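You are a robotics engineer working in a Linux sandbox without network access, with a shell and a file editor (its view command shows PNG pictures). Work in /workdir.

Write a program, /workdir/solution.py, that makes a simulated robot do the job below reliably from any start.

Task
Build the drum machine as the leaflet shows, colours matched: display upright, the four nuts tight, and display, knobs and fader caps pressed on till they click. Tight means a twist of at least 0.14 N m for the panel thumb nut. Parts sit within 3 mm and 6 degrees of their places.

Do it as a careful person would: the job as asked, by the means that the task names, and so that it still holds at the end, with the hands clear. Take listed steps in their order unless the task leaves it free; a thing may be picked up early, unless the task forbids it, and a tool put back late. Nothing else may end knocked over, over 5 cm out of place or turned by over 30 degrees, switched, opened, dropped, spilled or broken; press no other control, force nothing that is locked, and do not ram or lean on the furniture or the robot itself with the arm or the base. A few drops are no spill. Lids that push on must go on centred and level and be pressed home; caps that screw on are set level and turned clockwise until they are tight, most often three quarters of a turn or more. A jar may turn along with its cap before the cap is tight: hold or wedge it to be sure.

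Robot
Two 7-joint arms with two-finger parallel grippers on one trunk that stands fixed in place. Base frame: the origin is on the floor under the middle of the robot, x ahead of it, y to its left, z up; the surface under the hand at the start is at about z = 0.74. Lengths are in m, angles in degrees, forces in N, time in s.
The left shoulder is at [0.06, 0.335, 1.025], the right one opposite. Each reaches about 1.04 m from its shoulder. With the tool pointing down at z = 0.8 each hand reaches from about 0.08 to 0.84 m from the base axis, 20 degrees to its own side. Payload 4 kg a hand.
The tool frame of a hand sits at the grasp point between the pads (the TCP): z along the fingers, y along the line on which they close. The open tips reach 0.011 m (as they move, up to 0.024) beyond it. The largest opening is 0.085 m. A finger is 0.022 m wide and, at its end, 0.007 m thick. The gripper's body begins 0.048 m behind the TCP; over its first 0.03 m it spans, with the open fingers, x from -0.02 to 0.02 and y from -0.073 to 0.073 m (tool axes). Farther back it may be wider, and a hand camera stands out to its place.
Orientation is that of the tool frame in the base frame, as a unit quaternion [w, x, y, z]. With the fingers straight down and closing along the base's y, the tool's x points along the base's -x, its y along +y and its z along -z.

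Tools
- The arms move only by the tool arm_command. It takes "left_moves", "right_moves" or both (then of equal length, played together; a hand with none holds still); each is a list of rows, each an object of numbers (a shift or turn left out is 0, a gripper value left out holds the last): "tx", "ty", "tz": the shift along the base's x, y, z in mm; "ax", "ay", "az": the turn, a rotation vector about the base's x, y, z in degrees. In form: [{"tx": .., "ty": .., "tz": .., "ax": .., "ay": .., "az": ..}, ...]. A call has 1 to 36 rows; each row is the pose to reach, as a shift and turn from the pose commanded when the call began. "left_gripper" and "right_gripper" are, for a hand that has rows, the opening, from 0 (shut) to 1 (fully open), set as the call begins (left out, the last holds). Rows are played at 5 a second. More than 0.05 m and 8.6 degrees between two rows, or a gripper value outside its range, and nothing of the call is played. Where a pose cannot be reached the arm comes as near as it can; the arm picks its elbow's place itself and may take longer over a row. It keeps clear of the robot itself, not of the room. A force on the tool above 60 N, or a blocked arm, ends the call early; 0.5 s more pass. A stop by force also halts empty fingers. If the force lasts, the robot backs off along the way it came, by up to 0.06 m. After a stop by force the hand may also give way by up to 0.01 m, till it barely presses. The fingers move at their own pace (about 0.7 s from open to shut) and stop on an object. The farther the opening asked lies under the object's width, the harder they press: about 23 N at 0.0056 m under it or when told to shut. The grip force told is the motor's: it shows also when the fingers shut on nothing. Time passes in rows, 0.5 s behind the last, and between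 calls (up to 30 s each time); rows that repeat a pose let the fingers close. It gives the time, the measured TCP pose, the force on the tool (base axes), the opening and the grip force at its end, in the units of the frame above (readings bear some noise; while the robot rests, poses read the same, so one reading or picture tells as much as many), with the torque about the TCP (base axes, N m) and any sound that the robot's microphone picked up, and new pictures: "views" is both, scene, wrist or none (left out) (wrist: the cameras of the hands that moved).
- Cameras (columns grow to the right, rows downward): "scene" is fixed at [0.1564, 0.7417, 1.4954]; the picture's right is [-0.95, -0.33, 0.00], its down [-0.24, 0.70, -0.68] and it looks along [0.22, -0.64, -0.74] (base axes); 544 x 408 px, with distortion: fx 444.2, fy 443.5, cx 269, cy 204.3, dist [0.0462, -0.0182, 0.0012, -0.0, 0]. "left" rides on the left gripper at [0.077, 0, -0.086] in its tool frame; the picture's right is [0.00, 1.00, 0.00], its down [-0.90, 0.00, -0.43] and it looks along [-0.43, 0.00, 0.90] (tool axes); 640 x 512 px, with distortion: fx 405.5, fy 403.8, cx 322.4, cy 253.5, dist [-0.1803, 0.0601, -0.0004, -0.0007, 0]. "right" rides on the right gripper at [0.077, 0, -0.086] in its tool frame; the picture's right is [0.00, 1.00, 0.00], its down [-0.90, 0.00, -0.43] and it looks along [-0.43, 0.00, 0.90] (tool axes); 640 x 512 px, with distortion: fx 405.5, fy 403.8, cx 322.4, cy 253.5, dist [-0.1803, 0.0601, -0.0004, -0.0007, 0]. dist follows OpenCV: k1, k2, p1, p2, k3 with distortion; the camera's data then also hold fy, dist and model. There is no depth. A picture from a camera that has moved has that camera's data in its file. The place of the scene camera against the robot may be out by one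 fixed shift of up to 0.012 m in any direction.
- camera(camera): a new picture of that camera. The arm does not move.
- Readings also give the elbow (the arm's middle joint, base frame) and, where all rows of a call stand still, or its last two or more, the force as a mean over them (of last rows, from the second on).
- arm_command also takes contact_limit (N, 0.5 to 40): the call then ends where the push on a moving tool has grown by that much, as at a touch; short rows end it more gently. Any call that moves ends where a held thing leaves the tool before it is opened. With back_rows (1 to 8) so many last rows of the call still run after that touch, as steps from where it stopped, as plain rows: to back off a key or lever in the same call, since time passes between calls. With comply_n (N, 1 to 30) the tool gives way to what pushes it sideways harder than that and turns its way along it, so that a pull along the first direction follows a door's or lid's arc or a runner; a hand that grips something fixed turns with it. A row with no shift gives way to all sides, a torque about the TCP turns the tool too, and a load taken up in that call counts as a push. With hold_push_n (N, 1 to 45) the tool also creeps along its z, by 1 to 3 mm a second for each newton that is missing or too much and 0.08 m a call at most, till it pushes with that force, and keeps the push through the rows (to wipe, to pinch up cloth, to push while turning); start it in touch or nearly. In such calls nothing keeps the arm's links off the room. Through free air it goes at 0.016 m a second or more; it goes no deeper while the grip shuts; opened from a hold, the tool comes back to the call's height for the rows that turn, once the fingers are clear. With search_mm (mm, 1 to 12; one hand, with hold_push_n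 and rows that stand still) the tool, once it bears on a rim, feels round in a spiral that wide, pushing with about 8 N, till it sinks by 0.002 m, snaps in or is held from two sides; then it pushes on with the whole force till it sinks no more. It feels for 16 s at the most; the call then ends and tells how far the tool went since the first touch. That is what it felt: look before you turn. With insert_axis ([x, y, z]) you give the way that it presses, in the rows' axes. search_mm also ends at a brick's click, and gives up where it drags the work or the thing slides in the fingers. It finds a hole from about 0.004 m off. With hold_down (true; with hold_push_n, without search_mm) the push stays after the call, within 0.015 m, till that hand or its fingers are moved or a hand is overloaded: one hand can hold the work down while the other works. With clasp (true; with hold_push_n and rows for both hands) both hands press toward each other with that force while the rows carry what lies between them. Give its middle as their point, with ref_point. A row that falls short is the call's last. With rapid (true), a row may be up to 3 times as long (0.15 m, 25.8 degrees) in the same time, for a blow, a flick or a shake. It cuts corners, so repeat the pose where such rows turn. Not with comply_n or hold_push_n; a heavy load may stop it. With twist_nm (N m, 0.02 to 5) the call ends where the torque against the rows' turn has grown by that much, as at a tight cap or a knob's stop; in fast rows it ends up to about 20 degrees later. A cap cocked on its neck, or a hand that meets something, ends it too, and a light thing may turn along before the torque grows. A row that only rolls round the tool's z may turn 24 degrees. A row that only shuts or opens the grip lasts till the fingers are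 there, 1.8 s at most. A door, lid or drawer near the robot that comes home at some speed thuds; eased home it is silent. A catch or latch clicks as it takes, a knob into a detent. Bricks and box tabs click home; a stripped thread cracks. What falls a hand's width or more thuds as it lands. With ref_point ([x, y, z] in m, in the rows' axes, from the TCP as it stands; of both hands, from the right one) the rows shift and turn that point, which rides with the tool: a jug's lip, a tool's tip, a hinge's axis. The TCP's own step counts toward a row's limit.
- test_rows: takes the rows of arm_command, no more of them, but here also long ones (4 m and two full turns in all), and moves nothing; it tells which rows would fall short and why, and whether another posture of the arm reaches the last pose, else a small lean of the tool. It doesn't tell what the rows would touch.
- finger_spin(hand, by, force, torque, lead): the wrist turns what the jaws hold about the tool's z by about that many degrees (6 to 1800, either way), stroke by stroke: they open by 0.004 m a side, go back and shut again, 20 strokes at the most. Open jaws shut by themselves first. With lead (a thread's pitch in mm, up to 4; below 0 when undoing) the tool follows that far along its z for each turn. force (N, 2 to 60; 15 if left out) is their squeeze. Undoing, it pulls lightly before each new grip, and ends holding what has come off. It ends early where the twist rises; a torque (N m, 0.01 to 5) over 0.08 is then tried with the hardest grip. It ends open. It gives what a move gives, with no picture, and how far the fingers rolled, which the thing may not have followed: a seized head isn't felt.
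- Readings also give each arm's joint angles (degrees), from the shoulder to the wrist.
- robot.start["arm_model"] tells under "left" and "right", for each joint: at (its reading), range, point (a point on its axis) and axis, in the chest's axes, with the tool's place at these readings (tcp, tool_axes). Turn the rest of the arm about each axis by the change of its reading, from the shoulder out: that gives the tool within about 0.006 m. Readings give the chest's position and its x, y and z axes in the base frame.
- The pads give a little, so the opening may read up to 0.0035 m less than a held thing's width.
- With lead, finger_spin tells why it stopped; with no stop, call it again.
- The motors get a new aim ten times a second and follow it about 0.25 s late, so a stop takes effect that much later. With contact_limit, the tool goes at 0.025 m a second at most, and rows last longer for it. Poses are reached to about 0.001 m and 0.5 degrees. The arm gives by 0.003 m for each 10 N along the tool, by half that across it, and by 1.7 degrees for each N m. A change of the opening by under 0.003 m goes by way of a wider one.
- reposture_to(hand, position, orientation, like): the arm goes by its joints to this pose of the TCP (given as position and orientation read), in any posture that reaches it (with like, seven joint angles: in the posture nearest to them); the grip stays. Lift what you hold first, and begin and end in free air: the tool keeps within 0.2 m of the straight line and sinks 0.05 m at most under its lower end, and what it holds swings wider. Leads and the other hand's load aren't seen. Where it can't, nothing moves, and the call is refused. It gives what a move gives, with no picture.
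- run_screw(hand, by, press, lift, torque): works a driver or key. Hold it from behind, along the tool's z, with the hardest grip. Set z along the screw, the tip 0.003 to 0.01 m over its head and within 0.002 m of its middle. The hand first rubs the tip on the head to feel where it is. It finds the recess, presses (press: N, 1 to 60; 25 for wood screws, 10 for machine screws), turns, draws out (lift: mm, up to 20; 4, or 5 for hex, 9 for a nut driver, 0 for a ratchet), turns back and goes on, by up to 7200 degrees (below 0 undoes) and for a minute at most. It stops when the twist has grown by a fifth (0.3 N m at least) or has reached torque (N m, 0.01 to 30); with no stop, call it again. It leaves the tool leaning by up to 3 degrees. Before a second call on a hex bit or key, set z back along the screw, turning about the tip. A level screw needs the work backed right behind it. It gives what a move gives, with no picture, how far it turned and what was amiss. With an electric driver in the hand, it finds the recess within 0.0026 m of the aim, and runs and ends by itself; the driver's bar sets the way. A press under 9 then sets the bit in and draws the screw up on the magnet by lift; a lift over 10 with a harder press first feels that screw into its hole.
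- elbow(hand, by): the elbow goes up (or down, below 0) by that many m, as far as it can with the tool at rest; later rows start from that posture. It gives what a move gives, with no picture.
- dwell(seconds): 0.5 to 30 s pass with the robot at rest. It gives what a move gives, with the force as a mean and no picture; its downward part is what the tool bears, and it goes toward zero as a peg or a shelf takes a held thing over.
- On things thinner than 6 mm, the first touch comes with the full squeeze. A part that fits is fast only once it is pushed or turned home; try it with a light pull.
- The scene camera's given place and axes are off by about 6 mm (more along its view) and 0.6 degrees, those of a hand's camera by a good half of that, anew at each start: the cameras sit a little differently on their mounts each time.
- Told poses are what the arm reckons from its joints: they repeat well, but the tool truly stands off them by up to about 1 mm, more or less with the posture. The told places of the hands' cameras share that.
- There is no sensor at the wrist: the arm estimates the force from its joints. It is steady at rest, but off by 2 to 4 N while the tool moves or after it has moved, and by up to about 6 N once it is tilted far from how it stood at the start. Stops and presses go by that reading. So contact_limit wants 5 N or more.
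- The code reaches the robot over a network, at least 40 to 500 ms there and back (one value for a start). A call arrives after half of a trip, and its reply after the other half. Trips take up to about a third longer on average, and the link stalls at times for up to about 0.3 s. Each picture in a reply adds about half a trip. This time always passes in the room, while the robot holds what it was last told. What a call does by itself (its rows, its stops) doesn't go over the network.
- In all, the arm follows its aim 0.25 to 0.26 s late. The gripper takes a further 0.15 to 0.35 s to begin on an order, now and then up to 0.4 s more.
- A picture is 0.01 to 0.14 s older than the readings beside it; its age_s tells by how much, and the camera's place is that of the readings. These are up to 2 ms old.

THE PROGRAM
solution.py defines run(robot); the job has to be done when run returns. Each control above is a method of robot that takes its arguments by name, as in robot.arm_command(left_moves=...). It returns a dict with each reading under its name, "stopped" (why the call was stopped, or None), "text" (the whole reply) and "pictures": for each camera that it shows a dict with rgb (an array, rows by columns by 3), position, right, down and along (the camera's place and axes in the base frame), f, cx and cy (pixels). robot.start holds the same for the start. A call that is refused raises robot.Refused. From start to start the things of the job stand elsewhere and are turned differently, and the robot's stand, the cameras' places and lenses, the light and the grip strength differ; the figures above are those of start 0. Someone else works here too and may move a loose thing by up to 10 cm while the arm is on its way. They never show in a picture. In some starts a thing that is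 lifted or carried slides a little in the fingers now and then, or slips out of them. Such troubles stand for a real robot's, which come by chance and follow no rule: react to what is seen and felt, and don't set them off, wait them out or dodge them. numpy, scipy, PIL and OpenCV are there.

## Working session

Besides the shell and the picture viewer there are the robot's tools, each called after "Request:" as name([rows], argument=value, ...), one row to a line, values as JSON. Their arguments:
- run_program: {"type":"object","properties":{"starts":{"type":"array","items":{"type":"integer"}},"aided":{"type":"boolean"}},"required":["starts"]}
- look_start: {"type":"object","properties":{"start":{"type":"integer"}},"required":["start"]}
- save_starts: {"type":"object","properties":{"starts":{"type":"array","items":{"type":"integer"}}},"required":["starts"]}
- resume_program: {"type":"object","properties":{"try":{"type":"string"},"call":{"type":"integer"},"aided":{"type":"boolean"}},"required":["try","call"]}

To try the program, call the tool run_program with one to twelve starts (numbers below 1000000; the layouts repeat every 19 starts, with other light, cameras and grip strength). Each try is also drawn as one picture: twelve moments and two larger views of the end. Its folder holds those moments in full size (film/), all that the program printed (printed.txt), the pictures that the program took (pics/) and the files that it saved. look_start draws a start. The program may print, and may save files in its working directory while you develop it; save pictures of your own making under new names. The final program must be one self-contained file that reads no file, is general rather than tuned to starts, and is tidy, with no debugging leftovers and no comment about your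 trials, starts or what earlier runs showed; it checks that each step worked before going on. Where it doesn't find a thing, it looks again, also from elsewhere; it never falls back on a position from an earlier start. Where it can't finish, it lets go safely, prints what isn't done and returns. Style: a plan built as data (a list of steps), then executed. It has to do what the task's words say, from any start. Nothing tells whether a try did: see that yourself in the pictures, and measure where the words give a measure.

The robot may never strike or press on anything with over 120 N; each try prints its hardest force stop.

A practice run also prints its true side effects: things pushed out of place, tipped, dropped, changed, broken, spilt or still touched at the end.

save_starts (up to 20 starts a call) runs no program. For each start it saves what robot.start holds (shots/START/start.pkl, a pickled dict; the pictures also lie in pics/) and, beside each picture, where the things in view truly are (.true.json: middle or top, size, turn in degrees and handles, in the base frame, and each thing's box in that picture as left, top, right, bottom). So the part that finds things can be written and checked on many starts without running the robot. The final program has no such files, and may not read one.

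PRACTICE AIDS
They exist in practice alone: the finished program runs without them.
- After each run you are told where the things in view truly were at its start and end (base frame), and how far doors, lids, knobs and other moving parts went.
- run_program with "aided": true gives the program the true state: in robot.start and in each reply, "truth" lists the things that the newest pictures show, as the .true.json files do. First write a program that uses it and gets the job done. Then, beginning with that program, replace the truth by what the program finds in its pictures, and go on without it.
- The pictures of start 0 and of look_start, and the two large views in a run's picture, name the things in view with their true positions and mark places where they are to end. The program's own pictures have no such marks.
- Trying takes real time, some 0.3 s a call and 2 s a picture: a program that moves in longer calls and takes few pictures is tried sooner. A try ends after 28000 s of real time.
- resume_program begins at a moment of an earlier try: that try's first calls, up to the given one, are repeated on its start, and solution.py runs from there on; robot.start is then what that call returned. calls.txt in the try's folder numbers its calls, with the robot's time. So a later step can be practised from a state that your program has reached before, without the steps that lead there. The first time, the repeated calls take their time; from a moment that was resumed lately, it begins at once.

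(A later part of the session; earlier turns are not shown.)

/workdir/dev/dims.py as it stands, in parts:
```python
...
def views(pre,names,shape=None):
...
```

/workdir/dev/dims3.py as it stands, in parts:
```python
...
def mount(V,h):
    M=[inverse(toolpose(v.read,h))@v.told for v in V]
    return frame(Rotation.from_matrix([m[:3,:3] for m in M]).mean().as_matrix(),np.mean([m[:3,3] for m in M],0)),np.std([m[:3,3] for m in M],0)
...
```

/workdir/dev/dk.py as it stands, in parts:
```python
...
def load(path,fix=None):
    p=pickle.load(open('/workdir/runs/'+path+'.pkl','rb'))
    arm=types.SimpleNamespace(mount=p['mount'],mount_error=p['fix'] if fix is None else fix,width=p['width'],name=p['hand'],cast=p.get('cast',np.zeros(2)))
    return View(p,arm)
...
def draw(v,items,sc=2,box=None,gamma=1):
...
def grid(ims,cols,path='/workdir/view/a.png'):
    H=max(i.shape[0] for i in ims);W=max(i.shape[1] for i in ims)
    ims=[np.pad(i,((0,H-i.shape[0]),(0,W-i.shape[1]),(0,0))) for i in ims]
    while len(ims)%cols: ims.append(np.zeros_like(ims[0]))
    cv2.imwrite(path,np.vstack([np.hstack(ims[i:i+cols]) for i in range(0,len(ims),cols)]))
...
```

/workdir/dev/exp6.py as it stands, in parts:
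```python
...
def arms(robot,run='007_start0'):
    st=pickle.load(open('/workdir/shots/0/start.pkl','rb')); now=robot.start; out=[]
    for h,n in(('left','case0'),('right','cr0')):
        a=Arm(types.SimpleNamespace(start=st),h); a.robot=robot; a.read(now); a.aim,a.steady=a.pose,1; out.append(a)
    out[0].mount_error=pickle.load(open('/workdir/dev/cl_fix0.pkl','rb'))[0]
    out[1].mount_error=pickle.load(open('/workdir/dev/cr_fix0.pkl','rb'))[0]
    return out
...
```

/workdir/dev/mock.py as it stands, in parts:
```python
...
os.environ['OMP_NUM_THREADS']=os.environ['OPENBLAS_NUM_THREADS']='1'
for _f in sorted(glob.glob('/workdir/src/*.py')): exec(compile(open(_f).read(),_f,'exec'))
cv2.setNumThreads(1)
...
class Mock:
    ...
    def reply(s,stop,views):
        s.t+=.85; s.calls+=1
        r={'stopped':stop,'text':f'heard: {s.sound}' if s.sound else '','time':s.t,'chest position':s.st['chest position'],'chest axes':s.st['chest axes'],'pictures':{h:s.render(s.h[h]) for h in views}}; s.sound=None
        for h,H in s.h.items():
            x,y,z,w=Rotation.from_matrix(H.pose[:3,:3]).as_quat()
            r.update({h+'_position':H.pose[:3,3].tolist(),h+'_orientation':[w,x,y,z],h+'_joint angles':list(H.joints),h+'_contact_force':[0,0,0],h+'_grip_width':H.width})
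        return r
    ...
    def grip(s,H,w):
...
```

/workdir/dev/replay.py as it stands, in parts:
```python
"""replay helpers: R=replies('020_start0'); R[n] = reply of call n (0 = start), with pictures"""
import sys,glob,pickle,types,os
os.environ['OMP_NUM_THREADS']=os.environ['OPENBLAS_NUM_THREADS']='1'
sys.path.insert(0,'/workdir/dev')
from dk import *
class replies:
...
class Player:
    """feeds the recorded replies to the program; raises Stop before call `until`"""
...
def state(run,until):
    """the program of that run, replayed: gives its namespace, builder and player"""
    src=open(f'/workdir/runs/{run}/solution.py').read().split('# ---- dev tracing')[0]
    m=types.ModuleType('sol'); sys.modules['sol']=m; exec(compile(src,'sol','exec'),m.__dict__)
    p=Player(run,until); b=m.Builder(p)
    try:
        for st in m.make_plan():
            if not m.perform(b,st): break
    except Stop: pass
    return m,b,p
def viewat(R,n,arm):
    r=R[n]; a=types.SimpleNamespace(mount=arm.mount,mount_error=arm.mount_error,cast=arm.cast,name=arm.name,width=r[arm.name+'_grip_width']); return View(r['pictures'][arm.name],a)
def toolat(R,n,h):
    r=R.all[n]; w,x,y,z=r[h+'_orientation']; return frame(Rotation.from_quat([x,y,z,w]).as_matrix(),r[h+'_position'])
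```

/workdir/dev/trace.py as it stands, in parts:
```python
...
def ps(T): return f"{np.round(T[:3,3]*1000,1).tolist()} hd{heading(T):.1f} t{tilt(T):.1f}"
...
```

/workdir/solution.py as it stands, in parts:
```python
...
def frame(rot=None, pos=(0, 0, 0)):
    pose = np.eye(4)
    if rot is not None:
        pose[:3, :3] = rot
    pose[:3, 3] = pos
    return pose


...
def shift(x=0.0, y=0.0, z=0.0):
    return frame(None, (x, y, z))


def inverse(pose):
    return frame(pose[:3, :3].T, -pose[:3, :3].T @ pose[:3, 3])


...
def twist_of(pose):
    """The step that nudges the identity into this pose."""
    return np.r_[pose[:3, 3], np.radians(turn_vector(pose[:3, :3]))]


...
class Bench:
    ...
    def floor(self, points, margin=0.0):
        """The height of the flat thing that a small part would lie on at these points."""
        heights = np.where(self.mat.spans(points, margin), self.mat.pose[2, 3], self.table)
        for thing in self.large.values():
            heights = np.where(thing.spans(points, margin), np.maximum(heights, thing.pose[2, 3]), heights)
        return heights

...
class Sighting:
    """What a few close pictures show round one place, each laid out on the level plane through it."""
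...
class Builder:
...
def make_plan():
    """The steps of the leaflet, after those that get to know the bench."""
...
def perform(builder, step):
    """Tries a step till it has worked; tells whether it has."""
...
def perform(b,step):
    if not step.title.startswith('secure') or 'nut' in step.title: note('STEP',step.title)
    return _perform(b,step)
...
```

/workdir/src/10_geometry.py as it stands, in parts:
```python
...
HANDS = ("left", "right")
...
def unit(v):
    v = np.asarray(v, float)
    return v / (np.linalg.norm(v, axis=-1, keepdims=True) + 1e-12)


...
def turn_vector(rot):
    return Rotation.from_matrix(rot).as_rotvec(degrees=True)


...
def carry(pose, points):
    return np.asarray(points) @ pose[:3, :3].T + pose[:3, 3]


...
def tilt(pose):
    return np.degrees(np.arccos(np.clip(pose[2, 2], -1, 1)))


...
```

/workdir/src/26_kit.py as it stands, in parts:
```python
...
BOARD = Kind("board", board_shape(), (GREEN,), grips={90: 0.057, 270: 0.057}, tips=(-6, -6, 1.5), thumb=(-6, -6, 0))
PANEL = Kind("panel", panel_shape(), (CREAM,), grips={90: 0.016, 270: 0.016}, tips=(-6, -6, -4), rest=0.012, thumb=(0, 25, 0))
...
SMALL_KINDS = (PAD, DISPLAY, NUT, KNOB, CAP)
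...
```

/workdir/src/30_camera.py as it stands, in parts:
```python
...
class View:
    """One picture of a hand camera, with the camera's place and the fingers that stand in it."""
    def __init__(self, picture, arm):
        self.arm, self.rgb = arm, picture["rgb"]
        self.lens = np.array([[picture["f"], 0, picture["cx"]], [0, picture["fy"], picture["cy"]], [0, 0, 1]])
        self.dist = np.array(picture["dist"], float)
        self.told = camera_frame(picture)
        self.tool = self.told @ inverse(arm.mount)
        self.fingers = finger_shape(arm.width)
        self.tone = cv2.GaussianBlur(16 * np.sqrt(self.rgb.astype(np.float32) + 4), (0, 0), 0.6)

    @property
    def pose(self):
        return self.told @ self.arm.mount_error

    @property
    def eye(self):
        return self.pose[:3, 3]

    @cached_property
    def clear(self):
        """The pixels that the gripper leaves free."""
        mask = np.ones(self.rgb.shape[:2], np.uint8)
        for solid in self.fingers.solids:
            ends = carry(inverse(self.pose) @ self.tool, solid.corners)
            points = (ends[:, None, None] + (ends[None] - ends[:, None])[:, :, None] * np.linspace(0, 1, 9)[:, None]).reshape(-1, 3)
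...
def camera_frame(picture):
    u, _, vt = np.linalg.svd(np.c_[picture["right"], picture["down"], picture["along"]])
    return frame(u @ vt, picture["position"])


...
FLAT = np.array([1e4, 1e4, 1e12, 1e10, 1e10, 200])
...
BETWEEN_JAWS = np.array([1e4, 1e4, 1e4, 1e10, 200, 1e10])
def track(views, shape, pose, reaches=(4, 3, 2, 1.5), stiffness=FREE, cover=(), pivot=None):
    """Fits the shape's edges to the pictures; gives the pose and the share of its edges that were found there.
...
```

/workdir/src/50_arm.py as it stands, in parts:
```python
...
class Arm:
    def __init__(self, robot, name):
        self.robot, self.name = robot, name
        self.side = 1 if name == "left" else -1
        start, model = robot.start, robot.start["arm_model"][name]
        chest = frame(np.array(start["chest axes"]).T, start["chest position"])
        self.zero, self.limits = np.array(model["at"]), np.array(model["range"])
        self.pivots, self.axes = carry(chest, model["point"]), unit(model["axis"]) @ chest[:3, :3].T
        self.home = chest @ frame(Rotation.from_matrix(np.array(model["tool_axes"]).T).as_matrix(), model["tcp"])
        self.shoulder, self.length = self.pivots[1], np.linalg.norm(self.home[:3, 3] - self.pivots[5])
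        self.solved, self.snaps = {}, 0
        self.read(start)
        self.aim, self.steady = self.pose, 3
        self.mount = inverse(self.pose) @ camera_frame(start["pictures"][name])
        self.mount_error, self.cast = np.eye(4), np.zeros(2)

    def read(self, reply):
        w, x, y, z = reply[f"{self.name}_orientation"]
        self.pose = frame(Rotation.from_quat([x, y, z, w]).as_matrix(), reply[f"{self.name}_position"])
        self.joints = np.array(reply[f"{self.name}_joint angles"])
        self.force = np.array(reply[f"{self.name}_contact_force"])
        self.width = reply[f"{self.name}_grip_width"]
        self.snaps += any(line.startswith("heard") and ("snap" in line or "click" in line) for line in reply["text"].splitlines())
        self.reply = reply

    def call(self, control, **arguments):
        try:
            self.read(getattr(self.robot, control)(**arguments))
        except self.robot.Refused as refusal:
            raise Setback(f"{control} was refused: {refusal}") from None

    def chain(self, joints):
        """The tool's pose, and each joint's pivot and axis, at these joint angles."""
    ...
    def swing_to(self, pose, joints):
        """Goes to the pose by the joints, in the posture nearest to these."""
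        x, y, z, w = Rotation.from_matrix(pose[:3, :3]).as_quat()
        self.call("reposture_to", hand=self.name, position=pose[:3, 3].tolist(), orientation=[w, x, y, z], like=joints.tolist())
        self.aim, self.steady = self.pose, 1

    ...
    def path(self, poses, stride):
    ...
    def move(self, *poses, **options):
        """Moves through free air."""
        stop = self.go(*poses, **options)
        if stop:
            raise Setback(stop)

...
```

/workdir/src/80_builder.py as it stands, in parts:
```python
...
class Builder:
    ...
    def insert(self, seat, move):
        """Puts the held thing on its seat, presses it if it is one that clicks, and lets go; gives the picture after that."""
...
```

```bash
cd /workdir; ls shots; ls shots/3 shots/3/pics; python3 -c "
import json
for t in json.load(open('shots/3/pics/000_scene.true.json'))[:30]: print(t)
" | cut -c1-260 | head -8; sed -n 120,274p runs/020_start0/log.txt | cut -c1-200 | grep -v "sight_loose\|sight_deck\|seen " | sed 's/"stopped in row.*//' | head -70
```

```text
0
1
10
11
12
13
14
15
16
17
18
2
3
4
5
6
7
8
9
shots/3:
pics
start.pkl

shots/3/pics:
000_left.json
000_left.png
000_left.true.json
000_right.json
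000_right.png
000_right.true.json
000_scene.json
000_scene.png
000_scene.true.json
[499 #150]   plan yellow pad [376, 4, 760] t0: left seat cost1.6 w0.026/0.034 lean0
[507 #153]     grasped w0.0259
[511 #155]     in_hand s0.70 [1.8, -0.1, -1.3] hd-0.0 t0.3
[511 #155]     in_hand s0.43 [-0.1, -0.1, 1.1] hd-0.0 t2.4
[515 #156]     arm_comma left {'contact_limit': 9} [481.9, 23.8, 800.7] F [-0.8, 1.6, 1.5] w 0.0259 [
[516 #157]     arm_comma left {'contact_limit': 9} [481.5, 22.7, 801.0] F [0.2, 1.3, 2.5] w 0.0259 [
[521 #158]     arm_comma left {'hold_push_n': 10, 'search_mm': 3} [481.0, 23.0, 795.2] F [-0.9, 1.5, 1.3] w 0.0259 ['the left tool went since the first touch: [-0.0006, 0.0001, -0.0055]', 'stopped in 
[521 #158]     lowered True [-1.5, 0.7, 0.4] hd-0.2 t0.1 F[-0.9, 1.5, 1.3]
[524 #160]     check s0.73 [-1.5, -0.5, 0.1] hd-0.3 t0.0
[524 #160] STEP put the display in place
[562 #169]   plan  display [322, 86, 759] t0: right seat cost0.7 w0.022/0.030 lean0
[572 #172]     grasped w0.022
[578 #174]     in_hand s0.71 [-1.6, 0.5, 1.6] hd-0.0 t1.7
[578 #174]     in_hand s0.72 [-0.8, 0.4, 2.6] hd-0.0 t2.7
[588 #176]     arm_comma right {'hold_push_n': 10, 'search_mm': 3} [575.8, -28.4, 794.2] F [1.6, 2.9, 0.1] w 0.022 ['the right tool went since the first touch: [-0.001, 0.0005, -0.0041]', 'heard: snap
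[588 #176]     lowered True [-1.0, -1.0, 2.2] hd0.1 t0.5 F[1.6, 2.9, 0.1]
[591 #178] STEP put the panel in place
[603 #181]     measure s0.79 [0.1, -0.6, -0.0] hd0.0 t0.0
[603 #181]   plan  panel [547, -249, 777] t0: right seat cost0.4 w0.016/0.024 lean0
[613 #184]     grasped w0.0155
[618 #186]     in_hand s0.81 [0.6, 1.0, 0.4] hd-0.3 t0.5
[618 #186]     in_hand s0.81 [0.6, 1.0, 3.4] hd-0.3 t0.5
[620 #187]     in_hand s0.81 [0.6, 1.0, 0.4] hd-0.3 t0.5
[620 #187]     in_hand s0.81 [0.6, 1.0, 3.4] hd-0.3 t0.5
[622 #188]     lowered True [-0.1, -0.4, 11.6] hd0.4 t0.5 F[0.8, 0.9, 1.2]
[638 #193]     measure s0.84 [-0.5, -0.2, 0.7] hd-0.0 t0.2
[638 #193] STEP put the rear left nut in place
[656 #196]   plan yellow nut [417, -91, 755] t0: left seat cost0.0 w0.019/0.027 lean0
[664 #199]     grasped w0.0194
[669 #201]     in_hand s0.81 [-2.6, 0.1, -0.9] hd0.0 t2.5
[669 #201]     in_hand s0.39 [-1.7, 0.1, -1.7] hd0.0 t5.6
[672 #202]     arm_comma left {'contact_limit': 9} [605.3, 153.8, 814.4] F [1.0, 0.9, 0.7] w 0.0187 [
[691 #204]     arm_comma left {'hold_push_n': 10, 'search_mm': 3} [602.0, 154.3, 808.8] F [0.3, -0.9, 7.1] w 0.0184 ['the left tool went since the first touch: [-0.0023, 0.001, -0.0002]']
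[691 #204]     lowered True [0.8, 1.7, 2.7] hd-0.5 t2.7 F[0.3, -0.9, 7.1]
[695 #206]     check s0.31 [-0.4, 0.8, -2.7] hd-1.0 t0.0
[701 #208] STEP secure the rear left nut
[710 #211]     grasped w0.0194
[774 #212]     finger_sp left  [600.5, 153.3, 805.4] F [0.6, -0.1, 0.7] w 0.0302 ['fingers rolled: 890.0', 'strokes: 6']
[833 #213]     finger_sp left  [601.1, 152.8, 803.7] F [-0.4, 1.4, 2.1] w 0.0284 ['fingers rolled: 720.0', 'strokes: 5']
[899 #214]     finger_sp left  [600.8, 153.3, 802.5] F [-1.1, 0.0, -1.1] w 0.0284 ['fingers rolled: 593.0', 'strokes: 6', 'stopped: the twist at the wrist rose to the torque asked for']
[902 #216] STEP put the front left nut in place
[920 #220]   plan yellow nut [281, -159, 746] t0: left seat cost0.1 w0.019/0.027 lean0
[929 #223]     grasped w0.0202
[934 #225]     in_hand s0.78 [0.1, 0.4, -0.5] hd0.0 t3.0
[934 #225]     in_hand s0.53 [0.1, 2.1, 2.6] hd-0.0 t12.6
[937 #226]     arm_comma left {'contact_limit': 9} [458.1, 152.6, 815.2] F [-0.2, 0.3, -0.6] w 0.0202 [
[938 #227]     arm_comma left {'contact_limit': 9} [456.8, 152.6, 808.8] F [0.3, 1.8, 0.1] w 0.0202 [
[938 #227]     lowered True [-1.2, 0.8, 3.5] hd0.0 t0.3 F[0.3, 1.8, 0.1]
[942 #229]     check s0.78 [-0.1, 1.3, 1.3] hd1.2 t0.0
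[942 #229] STEP secure the front left nut
[950 #232]     grasped w0.0202
[1013 #233]     finger_sp left  [456.4, 152.3, 805.5] F [-0.9, -0.6, 0.2] w 0.0295 ['fingers rolled: 900.0', 'strokes: 6']
[1085 #234]     finger_sp left  [456.9, 152.0, 803.0] F [0.7, -0.5, -0.3] w 0.031 ['fingers rolled: 900.0', 'strokes: 6']
[1136 #235]     finger_sp left  [456.2, 152.8, 802.5] F [-0.6, 0.1, -0.7] w 0.0302 ['fingers rolled: 412.0', 'strokes: 5', 'stopped: the twist at the wrist rose to the torque asked for']
[1140 #237] STEP put the front right nut in place
[1149 #239]   plan yellow nut [658, 83, 748] t91: left stage [389.6, -2.0, 758.9] hd90.0 t90.0 cost0.2 w0.019/0.028 lean1
[1158 #242]     grasped w0.0184
[1175 #249]   plan yellow nut [396, -4, 758] t91: left stage [396.0, -2.0, 751.0] hd150.0 t0.0 cost0.8 w0.019/0.028 lean46
[1185 #252]     grasped w0.0184
[1194 #255]     reposture left  [386.9, -17.4, 910.2] F [0.2, -1.8, -1.5] w 0.0184 []
[1208 #261]   plan yellow nut [398, -3, 755] t0: left seat cost0.0 w0.019/0.027 lean0
[1218 #264]     grasped w0.0202
[1222 #266]     in_hand s0.81 [-1.5, 1.6, -0.4] hd0.0 t1.3
[1222 #266]     in_hand s0.38 [-0.8, 0.9, -2.5] hd0.0 t3.4
[1225 #267]     arm_comma left {'contact_limit': 9} [461.3, -74.0, 813.8] F [-1.9, -0.1, -0.3] w 0.0194 [
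[1226 #268]     lowered True [-0.0, -1.1, 1.7] hd0.3 t0.4 F[-1.7, 0.3, -2.4]
[1230 #270]     check s0.81 [-1.7, 1.0, 0.6] hd2.0 t0.0
[1230 #270] STEP secure the front right nut
[1238 #273]     grasped w0.0194
[1300 #274]     finger_sp left  [457.7, -72.0, 805.7] F [-0.8, 0.4, -0.9] w 0.0295 ['fingers rolled: 880.0', 'strokes: 6']Traceback (most recent call last):
  File "<string>", line 3, in <module>
    for t in json.load(open('shots/3/pics/000_scene.true.json'))[:30]: print(t)
             ~~~~~~~~~~~~~~~~~~~~~~~~~~~~~~~~~~~~~~~~~~~~~~~~~~~^^^^^
KeyError: slice(None, 30, None)
```

```bash
cd /workdir; cat > /tmp/t4.py <<'E'
import sys; sys.path.insert(0,'/workdir/dev')
from replay import *
ims=[]
for run,until,calls,h in (('020_start8',145,(133,134),'left'),('020_start3',203,(199,200),'left')):
    m,b,p=state(run,until); R=p.R
    for q in b.bench.parts:
        if not q.fitted: print(q.kind and q.kind.name,q.colour,np.round(q.place*1e3).astype(int),round(tilt(q.pose)),round(q.breadth*1e3))
    print('mat',ps(b.bench.mat.pose),b.bench.ends)
    for n in calls:
        hh=list(R.all[n]['pictures'])[0]; v=viewat(R,n,b.rig.arms[HANDS.index(hh)])
        ims.append(draw(v,[(q.kind.shape,q.pose) for q in b.bench.parts if q.kind and not q.fitted],1))
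    pickle.dump(dict(mat=b.bench.mat.pose,ends=b.bench.ends,clutter=b.bench.clutter),open(f'/tmp/{run}.pkl','wb'))
grid(ims,2)
E
python3 /tmp/t4.py 2>&1 | grep -v "no room"; tail -30 runs/020_start3/log.txt | cut -c1-220 | grep -v SETBACK | head -20
```

```text
put the board in place: stopped in row 19 (left hand): the held thing left the tool; the commanded pose is now the measured one
put the front red pad in place: stopped in row 12 (right hand): the held thing left the tool; the commanded pose is now the measured one
None 5 [329 155 749] 0 14
None 5 [ 408 -210  758] 0 14
None 5 [ 481 -129  758] 0 13
None 8 [ 335 -102  749] 0 19
None 8 [ 405 -265  758] 0 19
None 8 [492 423 758] 0 17
None 6 [441  15 758] 0 21
None 6 [450 144 758] 0 21
None 8 [402  87 758] 0 18
None 9 [342  69 749] 0 20
None 10 [348  34 749] 0 20
pad 8 [358 395 757] 35 31
None 8 [412 190 756] 0 20
mat [530.51 139.08 748.7 ] hd -90.16 tilt 0.00 [[-1.423 -0.212]
 [ 0.459  1.164]]
put the front yellow pad in place: the pad has slipped in the fingers
None 5 [ 370 -148  755] 0 17
None 5 [ 391 -304  758] 0 15
None 5 [ 462 -206  758] 0 15
None 5 [ 541 -128  758] 0 11
None 6 [ 494 -146  758] 0 20
None 8 [457 -55 758] 0 15
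None 9 [ 398 -253  758] 0 21
None 8 [346 170 749] 0 14
knob 8 [475  49 758] 0 18
nut 8 [340  68 745] 178 20
knob 10 [340  24 748] 0 18
mat [531.45  -9.89 748.7 ] hd -90.01 tilt 0.00 [[-1.423 -0.215]
 [ 0.492  1.164]]
[551 #186]     sight_deck s0.62 [-0.3, 1.3, 0.7] hd0.1 t0.0
[557 #188]     arm_comma left {'hold_push_n': 10, 'search_mm': 3} [703.0, 111.8, 807.3] F [-0.8, -1.2, 2.5] w 0.0185 ['the left tool went since the first touch: [-0.0005, -0.0007, -0.0076]', 'stopped in row 8 (left hand)
[557 #188]     lowered True [1.2, -1.4, 2.2] hd0.1 t1.1 F[-0.8, -1.2, 2.5]
[560 #190]     check s0.64 [-1.4, 0.2, 1.9] hd-1.0 t0.0
[560 #190] STEP secure the rear left nut
[564 #191]     sight_deck s0.81 [0.2, -0.2, 0.2] hd-0.0 t0.0
[568 #193]     grasped w0.02
[631 #194]     finger_sp left  [700.6, 109.9, 805.7] F [-0.7, 1.1, 0.2] w 0.0297 ['fingers rolled: 900.0', 'strokes: 6']
[703 #195]     finger_sp left  [700.9, 110.3, 803.5] F [-2.2, -0.4, -0.2] w 0.0297 ['fingers rolled: 900.0', 'strokes: 6']
[753 #196]     finger_sp left  [700.7, 110.3, 802.3] F [-0.8, -0.8, -0.7] w 0.0304 ['fingers rolled: 394.0', 'strokes: 5', 'stopped: the twist at the wrist rose to the torque asked for']
[756 #198] STEP put the front left nut in place
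[765 #200]     seen 2v at [338, 69, 749]: 1.58 e0.48 yellow nut [340, 68, 745] t178 | 1.39 e0.54 yellow nut [340, 68, 741] t5
[765 #200]   plan yellow nut [340, 68, 745] t178: none
[772 #202]     seen 2v at [340, 24, 749]: 1.82 e0.64 blue knob [340, 24, 748] t1 | 1.39 e0.81 blue knob [340, 24, 746] t179
[772 #202]   plan yellow nut [340, 68, 745] t178: none
[775 #203]     sight_loose s0.67 [0.2, 0.1, -0.0] hd4.1 t0.0
[779 #205]     grasped w0.0172
[788 #210]   plan yellow nut [340, 68, 745] t178: none
[788 #210]   plan yellow nut [340, 68, 745] t178: none
[788 #210]   plan yellow nut [340, 68, 745] t178: none
```

View /workdir/view/a.png

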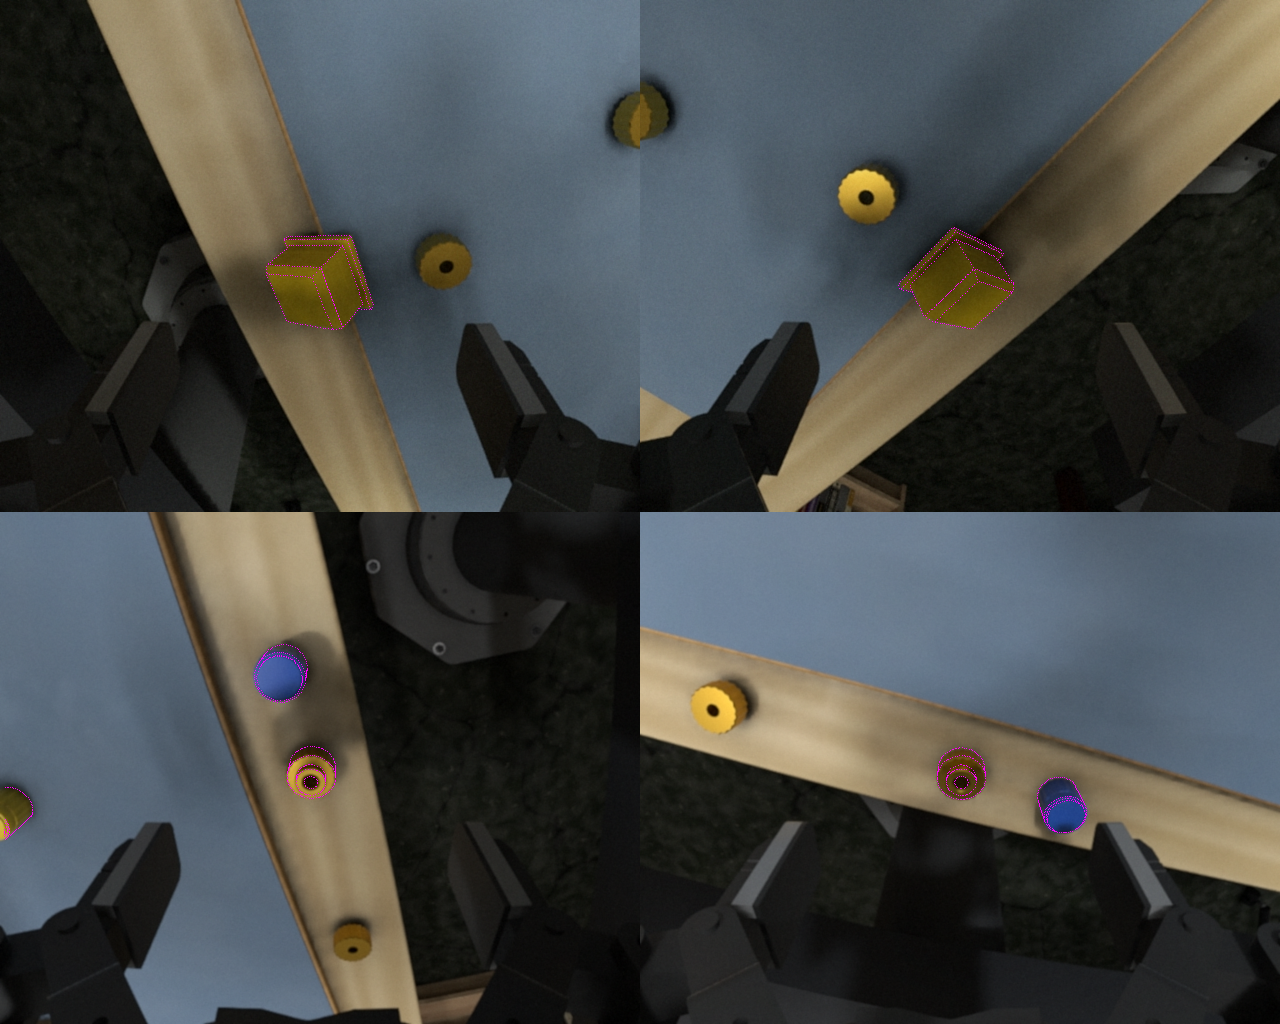

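```bash
cd /workdir; python3 - <<'E'
import re
s=open('src/50_arm.py').read()
s=s.replace("""        self.solved, self.snaps = {}, 0
        self.read(start)
        self.aim, self.steady = self.pose, 3
        self.mount = inverse(self.pose) @ camera_frame(start["pictures"][name])
        self.mount_error, self.cast = np.eye(4), np.zeros(2)

    def read(self, reply):
        w, x, y, z = reply[f"{self.name}_orientation"]
        self.pose = frame(Rotation.from_quat([x, y, z, w]).as_matrix(), reply[f"{self.name}_position"])
""","""        self.solved, self.snaps = {}, 0
        self.pairs, self.bias, self.aim = [], np.zeros(3), np.eye(4)
        self.mount_error, self.cast = np.eye(4), np.zeros(2)
        self.read(start)
        self.aim, self.steady = self.pose, 3

    def align(self, told, camera):
        \"\"\"Fits the camera's place on the tool, and the fixed shift between the told places of the two.\"\"\"
        self.pairs.append((told, camera))
        slopes = np.concatenate([np.c_[tool[:3, :3], np.eye(3)] for tool, _ in self.pairs] + [0.2 * np.eye(6)[3:]])
        ways = np.concatenate([(eye - tool)[:3, 3] for tool, eye in self.pairs] + [np.zeros(3)])
        place, bias = np.linalg.lstsq(slopes, ways, rcond=None)[0].reshape(2, 3)
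        rot = Rotation.from_matrix([tool[:3, :3].T @ eye[:3, :3] for tool, eye in self.pairs]).mean().as_matrix()
        self.mount, self.aim, self.bias = frame(rot, place), shift(*bias - self.bias) @ self.aim, bias

    def read(self, reply):
        w, x, y, z = reply[f"{self.name}_orientation"]
        told = frame(Rotation.from_quat([x, y, z, w]).as_matrix(), reply[f"{self.name}_position"])
        if self.name in reply["pictures"]:
            self.align(told, camera_frame(reply["pictures"][self.name]))
        self.pose = shift(*self.bias) @ told
""")
s=s.replace("position=pose[:3, 3].tolist(), orientation","position=(pose[:3, 3] - self.bias).tolist(), orientation")
open('src/50_arm.py','w').write(s)
s=open('src/30_camera.py').read()
s=s.replace("""        self.tool = self.told @ inverse(arm.mount)
""","")
s=s.replace("""    @property
    def pose(self):
""","""    @property
    def tool(self):
        return self.told @ inverse(self.arm.mount)

    @property
    def pose(self):
""")
open('src/30_camera.py','w').write(s)
E
cat > /tmp/t5.py <<'E'
import sys; sys.path.insert(0,'/workdir/dev')
from replay import *
import re
np.set_printoptions(precision=2,suppress=True,linewidth=200)
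run=sys.argv[1]
m=types.ModuleType('sol'); sys.modules['sol']=m
exec(compile(''.join(open(f).read() for f in sorted(glob.glob('/workdir/src/*.py'))),'sol','exec'),m.__dict__)
p=Player(run,10000); b=m.Builder(p)
_r=m.Sighting.recognise
def rec(s):
    part,sure=_r(s)
    if part and sure and m.tilt(part.pose)<1: print('  z',s.views[0].arm.name,part.kind.name,round((part.pose[2,3]-float(b.bench.floor(part.place)))*1e3,1),end=';')
    return part,sure
m.Sighting.recognise=rec
for st in m.make_plan()[:3]: m.perform(b,st)
for a in b.rig.arms: print(a.name,a.bias*1e3,a.mount[:3,3]*1e3,twist_of(a.mount_error)*[1e3,1e3,1e3,57.3,57.3,57.3])
new={a.name:(a.mount,a.mount_error) for a in b.rig.arms}
# old program, to learn which views went into which study
src=open(f'/workdir/runs/{run}/solution.py').read().split('# ---- dev tracing')[0]
o=types.ModuleType('old'); sys.modules['old']=o; exec(compile(src,'old','exec'),o.__dict__)
p=Player(run,len(replies(run).all)); ob=o.Builder(p); _o=o.Sighting.recognise
def fresh(v):
    w=m.View.__new__(m.View); w.__dict__.update({k:x for k,x in v.__dict__.items() if k not in('tool','clear')}); w.arm=types.SimpleNamespace(mount=new[v.arm.name][0],mount_error=new[v.arm.name][1],cast=v.arm.cast,name=v.arm.name); return w
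def orec(s):
    part,sure=_o(s)
    if part and o.tilt(part.pose)<1 and sure:
        k=[k for k in m.SMALL_KINDS if k.name==part.kind.name][0]
        P,sc=m.track([fresh(v) for v in s.views],k.shape,part.pose,(4,3,2,1.5),m.LEVEL); f=float(ob.bench.floor(part.place))
        print('study',s.views[0].arm.name,k.name,'old %.1f new %.1f'%((part.pose[2,3]-f)*1e3,(P[2,3]-f)*1e3),np.round(part.place[:2],2))
    return part,sure
o.Sighting.recognise=orec
_ih=o.Builder.in_hand; hands=[]
def ih(s,view,move):
    hands.append(dict(run=run,n=p.n,kind=move.thing.kind.name,grip=move.grip.pose,hand=move.arm.name,mount=new[move.arm.name][0],err=new[move.arm.name][1],cast=move.arm.cast)); return _ih(s,view,move)
o.Builder.in_hand=ih
try:
    for st in o.make_plan():
        if not o.perform(ob,st): break
except Stop: pass
pickle.dump(hands,open(f'/workdir/dev/hands_{run}.pkl','wb'))
E
for r in 020_start10 020_start0 020_start3 020_start8; do echo $r; done | xargs -P2 -I{} sh -c 'python3 /tmp/t5.py {} > /tmp/{}.txt 2>&1'; for r in 020_start10 020_start0 020_start3 020_start8; do echo $r; grep "^left\|^right\|Error" /tmp/$r.txt; grep "^study" /tmp/$r.txt | awk '{printf "%s %s %s>%s; ", substr($2,1,1), $3, $(NF-5-($0~/\[ /)), $(NF-3)}' >/dev/null; grep "^study" /tmp/$r.txt | sed 's/study //; s/ \[.*//; s/old //; s/ new />/' | tr '\n' ';'; echo; done
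```

```text
020_start10
left [0.53 0.31 0.78] [ 76.76   0.03 -85.34] [ 2.52  1.47  3.91 -0.29 -0.25 -0.25]
right [-0.75  0.34  0.08] [ 76.78  -0.05 -85.99] [-2.32 -1.38  2.07  0.37 -0.11  0.15]
left knob -0.2>0.3;left pad -0.5>0.1;left knob -1.3>-0.7;left pad -0.1>0.5;left pad -0.5>0.1;left pad -0.3>0.3;left pad 0.3>0.9;left pad -0.3>0.3;left pad -0.3>0.4;left nut -0.8>-0.2;left nut -1.4>-0.8;left nut -0.8>-0.1;left knob -1.2>-0.7;left nut -1.2>-0.7;right nut -0.1>-0.3;right nut 5.1>5.0;right knob 0.2>0.1;left knob -0.7>-0.1;right knob -0.4>-0.5;right knob -0.1>-0.3;right fader cap -0.5>-0.7;right fader cap -0.3>-0.5;right fader cap -0.5>-0.7;
020_start0
left [0.78 0.02 0.08] [ 76.74   0.08 -86.09] [ 1.93 -1.74  1.25 -0.19  0.19  0.04]
right [-0.58  1.06  0.07] [ 76.83  -0.02 -86.1 ] [-1.14  0.99  0.68 -0.17  0.1  -0.07]
left pad 0.7>1.1;left pad 0.3>0.6;left pad -0.2>0.2;left pad 0.6>1.0;left pad 0.6>0.9;left pad 0.9>1.2;left pad 0.7>1.1;left pad 0.7>1.1;left pad 0.7>1.2;left pad 0.5>0.9;left fader cap 0.3>0.6;left fader cap 0.0>0.4;right fader cap -0.2>0.8;right display 1.4>1.2;left nut -0.0>0.3;left nut 3.4>3.6;left knob 0.4>0.7;left nut -0.2>0.1;left nut -0.3>-0.0;left nut 0.0>0.3;left knob 0.4>0.8;
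020_start3
left [0.57 0.52 0.04] [ 76.78   0.01 -86.1 ] [ 1.98  2.57 -0.78  0.07  0.25 -0.09]
right [-0.95  0.21 -0.04] [ 76.79  -0.03 -86.19] [ 0.53 -0.75 -3.5  -0.15 -0.04  0.12]
left pad -0.2>0.1;left pad -0.3>-0.1;left pad -0.1>0.1;left pad -0.4>-0.4;left pad 0.4>0.5;left pad -0.1>0.0;right display -0.1>-0.5;left knob -0.1>0.1;left nut -0.9>-0.8;left knob -1.1>-1.0;
020_start8
left [-0.39 -0.78 -0.4 ] [ 76.88   0.04 -86.56] [ 2.66  0.15  3.5   0.31 -0.3   0.28]
right [ 1.12 -0.02 -0.2 ] [ 76.78  -0.01 -86.4 ] [ 1.44 -0.9  -0.81 -0.01  0.13  0.01]
left pad 0.4>0.1;left pad 0.7>0.3;left pad 0.8>0.4;left pad 1.2>0.7;right pad -0.9>-0.5;left pad 0.4>0.1;left nut -0.6>-0.9;
```

```bash
cd /workdir; sed -i 's/+ \[0.2 \* np.eye(6)\[3:\]\])/+ [np.diag([0, 0, 0, 0.2, 0.2, 1])[3:]])/' src/50_arm.py; cat > /tmp/t6.py <<'E'
import sys; sys.path.insert(0,'/workdir/dev')
from replay import *
np.set_printoptions(precision=1,suppress=True,linewidth=200,sign=' ')
for run in ('020_start10','020_start0','020_start3','020_start8'):
    R=replies(run); print(run)
    for H in pickle.load(open(f'/workdir/dev/hands_{run}.pkl','rb')):
        k=[k for k in SMALL_KINDS+(BOARD,PANEL) if k.name==H['kind']][0]
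        if k not in SMALL_KINDS: continue
        arm=types.SimpleNamespace(mount=H['mount'],mount_error=H['err'],cast=H['cast'],name=H['hand']); n=H['n']; h=H['hand']
        v=viewat(R,n,arm); meant=v.tool@inverse(H['grip'])
        # the look before the grasp, and the pose at the grasp
        g=max(j for j in range(n) if h in R.all[j]['pictures']); vg=viewat(R,g,arm)
        j=next(j for j in range(g+1,n) if R.all[j][h+'_grip_width']<R.all[g][h+'_grip_width']-.002)
        Tg=vg.tool@inverse(toolat(R,g,h))@toolat(R,j,h); Tg=shift(*(vg.tool-toolat(R,g,h))[:3,3])@toolat(R,j,h)
        P,s0=track([vg],k.shape,Tg@inverse(H['grip']),(6,4,3,2,1.5),FLAT,(),shift(*Tg[:3,3]))
        pred=carry(inverse(Tg)@P,k.middle)-carry(inverse(H['grip']),k.middle)
        fits=[track([v],k.shape,shift(z=-d)@meant,(6,4,3,2,1.5),BETWEEN_JAWS,pivot=frame(v.tool[:3,:3],(shift(z=-d)@meant)[:3,3])) for d in (0,.003,.006)]
        Q,s=max(fits,key=lambda f:f[1]); c=carry(inverse(v.tool)@Q,k.middle); d=c-carry(inverse(H['grip']),k.middle)
        los=unit(c-carry(inverse(v.tool),v.eye)); nrm=np.cross(Y,los)
        print(n,h[0],k.name[:3],'s%.2f'%s,'pred y%5.1f r%5.1f'%(pred[1]*1e3,pred@nrm*1e3),'| seen y%5.1f r%5.1f los%5.1f'%(d[1]*1e3,d@nrm*1e3,d@los*1e3),'| diff y%5.1f r%5.1f'%((d-pred)[1]*1e3,(d-pred)@nrm*1e3),'pitch%5.1f'%turn_vector((inverse(v.tool)@Q@H['grip'])[:3,:3])[1],np.array([f[1] for f in fits])*10)
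E
python3 /tmp/t6.py
```

```text
020_start10
101 l pad s0.65 pred y  0.6 r  0.2 | seen y -0.2 r -0.1 los  1.7 | diff y -0.8 r -0.4 pitch -0.0 [ 6.5  4.4  3.8]
113 l pad s0.67 pred y  1.2 r -0.4 | seen y -0.2 r -0.5 los  1.7 | diff y -1.4 r -0.0 pitch -0.1 [ 6.7  4.2  3.8]
125 l pad s0.76 pred y  0.7 r  0.4 | seen y -0.2 r  0.3 los  0.7 | diff y -0.8 r -0.1 pitch  0.3 [ 7.6  7.6  4.4]
138 l pad s0.59 pred y  0.2 r  0.6 | seen y -0.2 r  0.7 los  0.8 | diff y -0.4 r  0.2 pitch  1.1 [ 5.9  5.9  4.1]
153 l pad s0.76 pred y  0.1 r -0.7 | seen y -0.2 r -0.6 los  2.4 | diff y -0.3 r  0.1 pitch  1.0 [ 7.6  4.2  3.2]
169 l pad s0.70 pred y  0.5 r  0.3 | seen y -0.2 r  0.4 los  1.2 | diff y -0.7 r  0.1 pitch -0.2 [ 7.   7.   4.3]
183 r dis s0.80 pred y -0.7 r -0.4 | seen y  0.3 r -0.1 los  0.8 | diff y  1.0 r  0.3 pitch  1.1 [ 8.   6.9  5.1]
228 l nut s0.80 pred y  0.5 r -0.6 | seen y -0.2 r -1.4 los  1.5 | diff y -0.6 r -0.8 pitch  1.6 [ 8.   4.1  4.2]
248 l nut s0.73 pred y  0.3 r -0.5 | seen y -0.1 r -0.7 los  2.1 | diff y -0.4 r -0.1 pitch  2.2 [ 7.3  3.6  3.9]
270 l nut s0.83 pred y -0.3 r  0.2 | seen y -0.1 r  0.1 los  2.1 | diff y  0.3 r -0.1 pitch  0.6 [ 8.3  8.3  3.1]
323 r nut s0.81 pred y  0.9 r  1.0 | seen y  0.1 r  0.6 los  3.5 | diff y -0.7 r -0.4 pitch  1.7 [ 8.1  8.1  3.1]
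355 l kno s0.64 pred y -0.2 r -0.6 | seen y -0.2 r -0.5 los  1.8 | diff y  0.0 r  0.1 pitch  0.8 [ 6.4  4.5  3.3]
364 l kno s0.59 pred y  0.3 r -0.6 | seen y  0.1 r -0.6 los  1.1 | diff y -0.2 r -0.0 pitch -0.1 [ 5.9  5.2  2.2]
376 r kno s0.54 pred y  0.9 r  0.3 | seen y  0.3 r  0.3 los  2.5 | diff y -0.6 r  0.1 pitch  1.5 [ 5.4  4.5  3. ]
387 r kno s0.55 pred y  1.0 r  1.1 | seen y  0.1 r  0.6 los  0.6 | diff y -1.0 r -0.5 pitch -0.1 [ 5.4  5.5  4.6]
398 r fad s0.80 pred y  1.3 r  0.2 | seen y  0.1 r -0.0 los  2.5 | diff y -1.2 r -0.2 pitch  0.5 [ 8.   6.3  4. ]
409 r fad s0.78 pred y  0.3 r  0.3 | seen y  0.2 r  0.5 los  2.6 | diff y -0.2 r  0.3 pitch  0.4 [ 7.8  7.8  4.3]
420 r fad s0.84 pred y  1.2 r -0.1 | seen y  0.2 r -0.6 los  2.1 | diff y -1.0 r -0.5 pitch  0.3 [ 8.4  4.3  4.1]
020_start0
47 l pad s0.67 pred y  0.8 r -0.5 | seen y  0.0 r -0.7 los  2.1 | diff y -0.8 r -0.1 pitch  1.0 [ 6.7  5.6  4.2]
59 l pad s0.62 pred y  0.1 r -0.6 | seen y  0.1 r -0.6 los  1.8 | diff y  0.0 r -0.0 pitch  0.7 [ 6.2  5.2  4. ]
73 l pad s0.67 pred y  0.4 r  0.8 | seen y  0.1 r  0.7 los  1.3 | diff y -0.3 r -0.0 pitch  0.5 [ 6.7  6.7  4.3]
85 l pad s0.65 pred y  0.8 r -0.8 | seen y  0.1 r -1.2 los  1.6 | diff y -0.7 r -0.4 pitch  0.5 [ 6.5  4.3  3.3]
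97 l pad s0.75 pred y  1.0 r -0.4 | seen y  0.1 r -0.3 los  1.9 | diff y -0.8 r  0.0 pitch -0.2 [ 7.5  4.1  4. ]
119 l pad s0.68 pred y  0.4 r -1.2 | seen y  0.1 r -1.1 los  1.5 | diff y -0.3 r  0.1 pitch  1.2 [ 6.8  4.2  3.6]
131 l pad s0.78 pred y  0.7 r -0.8 | seen y  0.1 r -0.9 los  2.3 | diff y -0.6 r -0.1 pitch  2.2 [ 7.8  4.6  4.4]
155 l pad s0.68 pred y  1.1 r  0.2 | seen y  0.1 r -0.1 los  1.8 | diff y -0.9 r -0.3 pitch  0.5 [ 6.8  4.3  3.9]
174 r dis s0.73 pred y  1.5 r  0.2 | seen y -0.2 r -0.1 los -0.8 | diff y -1.7 r -0.3 pitch  1.1 [ 7.3  7.2  5.6]
201 l nut s0.80 pred y -0.0 r -0.9 | seen y  0.0 r -1.2 los  2.2 | diff y  0.0 r -0.3 pitch  2.6 [ 8.   3.8  3.7]
225 l nut s0.78 pred y  1.2 r  0.4 | seen y  0.0 r  0.3 los  0.4 | diff y -1.2 r -0.1 pitch  3.2 [ 7.8  7.8  3.7]
266 l nut s0.81 pred y  0.6 r -0.7 | seen y  0.1 r -1.1 los  1.3 | diff y -0.6 r -0.4 pitch  1.6 [ 8.1  3.9  4.2]
290 l nut s0.76 pred y  0.4 r -0.8 | seen y  0.1 r -1.0 los  2.4 | diff y -0.3 r -0.2 pitch  2.2 [ 7.6  3.7  3.9]
314 l kno s0.53 pred y  0.2 r -0.5 | seen y  0.1 r -0.9 los  0.7 | diff y -0.2 r -0.4 pitch -3.0 [ 5.3  3.5  3. ]
020_start3
46 l pad s0.53 pred y  0.1 r -0.5 | seen y -0.2 r -0.5 los  2.1 | diff y -0.3 r  0.0 pitch  0.9 [ 5.3  4.1  3.1]
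58 l pad s0.56 pred y  0.3 r -0.4 | seen y -0.2 r -0.9 los  1.7 | diff y -0.5 r -0.4 pitch  0.8 [ 5.6  4.2  3.2]
69 l pad s0.61 pred y -1.1 r -0.3 | seen y -0.2 r -0.6 los  2.0 | diff y  0.9 r -0.2 pitch  0.7 [ 6.1  3.5  3.6]
80 l pad s0.52 pred y  0.2 r -0.0 | seen y -0.1 r -0.2 los  2.9 | diff y -0.2 r -0.2 pitch  1.0 [ 5.2  5.2  2.9]
93 r pad s0.69 pred y -0.8 r  0.2 | seen y -0.2 r  0.5 los  1.0 | diff y  0.6 r  0.3 pitch  1.2 [ 6.7  6.9  3.9]
104 l pad s0.56 pred y  0.4 r  0.6 | seen y -0.2 r  2.3 los  4.8 | diff y -0.6 r  1.8 pitch  0.1 [ 4.4  5.6  5.6]
117 l pad s0.50 pred y -0.2 r -0.3 | seen y -0.0 r -0.2 los  2.0 | diff y  0.1 r  0.2 pitch  1.4 [ 5.  3.  3.]
157 r dis s0.80 pred y  0.6 r  0.3 | seen y -0.3 r  0.6 los  1.7 | diff y -1.0 r  0.4 pitch  1.5 [ 6.9  8.   6.1]
186 l nut s0.70 pred y  0.6 r -0.1 | seen y -0.1 r  0.2 los  2.5 | diff y -0.7 r  0.2 pitch  2.8 [ 7.   7.   3.6]
020_start8
70 l pad s0.61 pred y -0.9 r -0.1 | seen y  0.3 r -0.4 los  1.2 | diff y  1.2 r -0.3 pitch  0.9 [ 6.1  3.9  3.6]
80 l pad s0.58 pred y -0.9 r -0.0 | seen y  0.2 r -0.2 los  1.1 | diff y  1.2 r -0.1 pitch  0.7 [ 5.8  3.5  3.7]
90 l pad s0.44 pred y  0.6 r  0.9 | seen y  0.4 r  0.5 los -0.1 | diff y -0.2 r -0.4 pitch  0.1 [ 4.4  4.1  2.1]
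117 l pad s0.55 pred y -1.1 r  0.2 | seen y  0.3 r -0.3 los -0.5 | diff y  1.4 r -0.5 pitch  1.5 [ 5.5  3.9  3.4]
128 l pad s0.57 pred y -1.1 r  0.0 | seen y  0.3 r  0.3 los  1.0 | diff y  1.4 r  0.3 pitch  0.7 [ 5.7  5.7  3.9]
```

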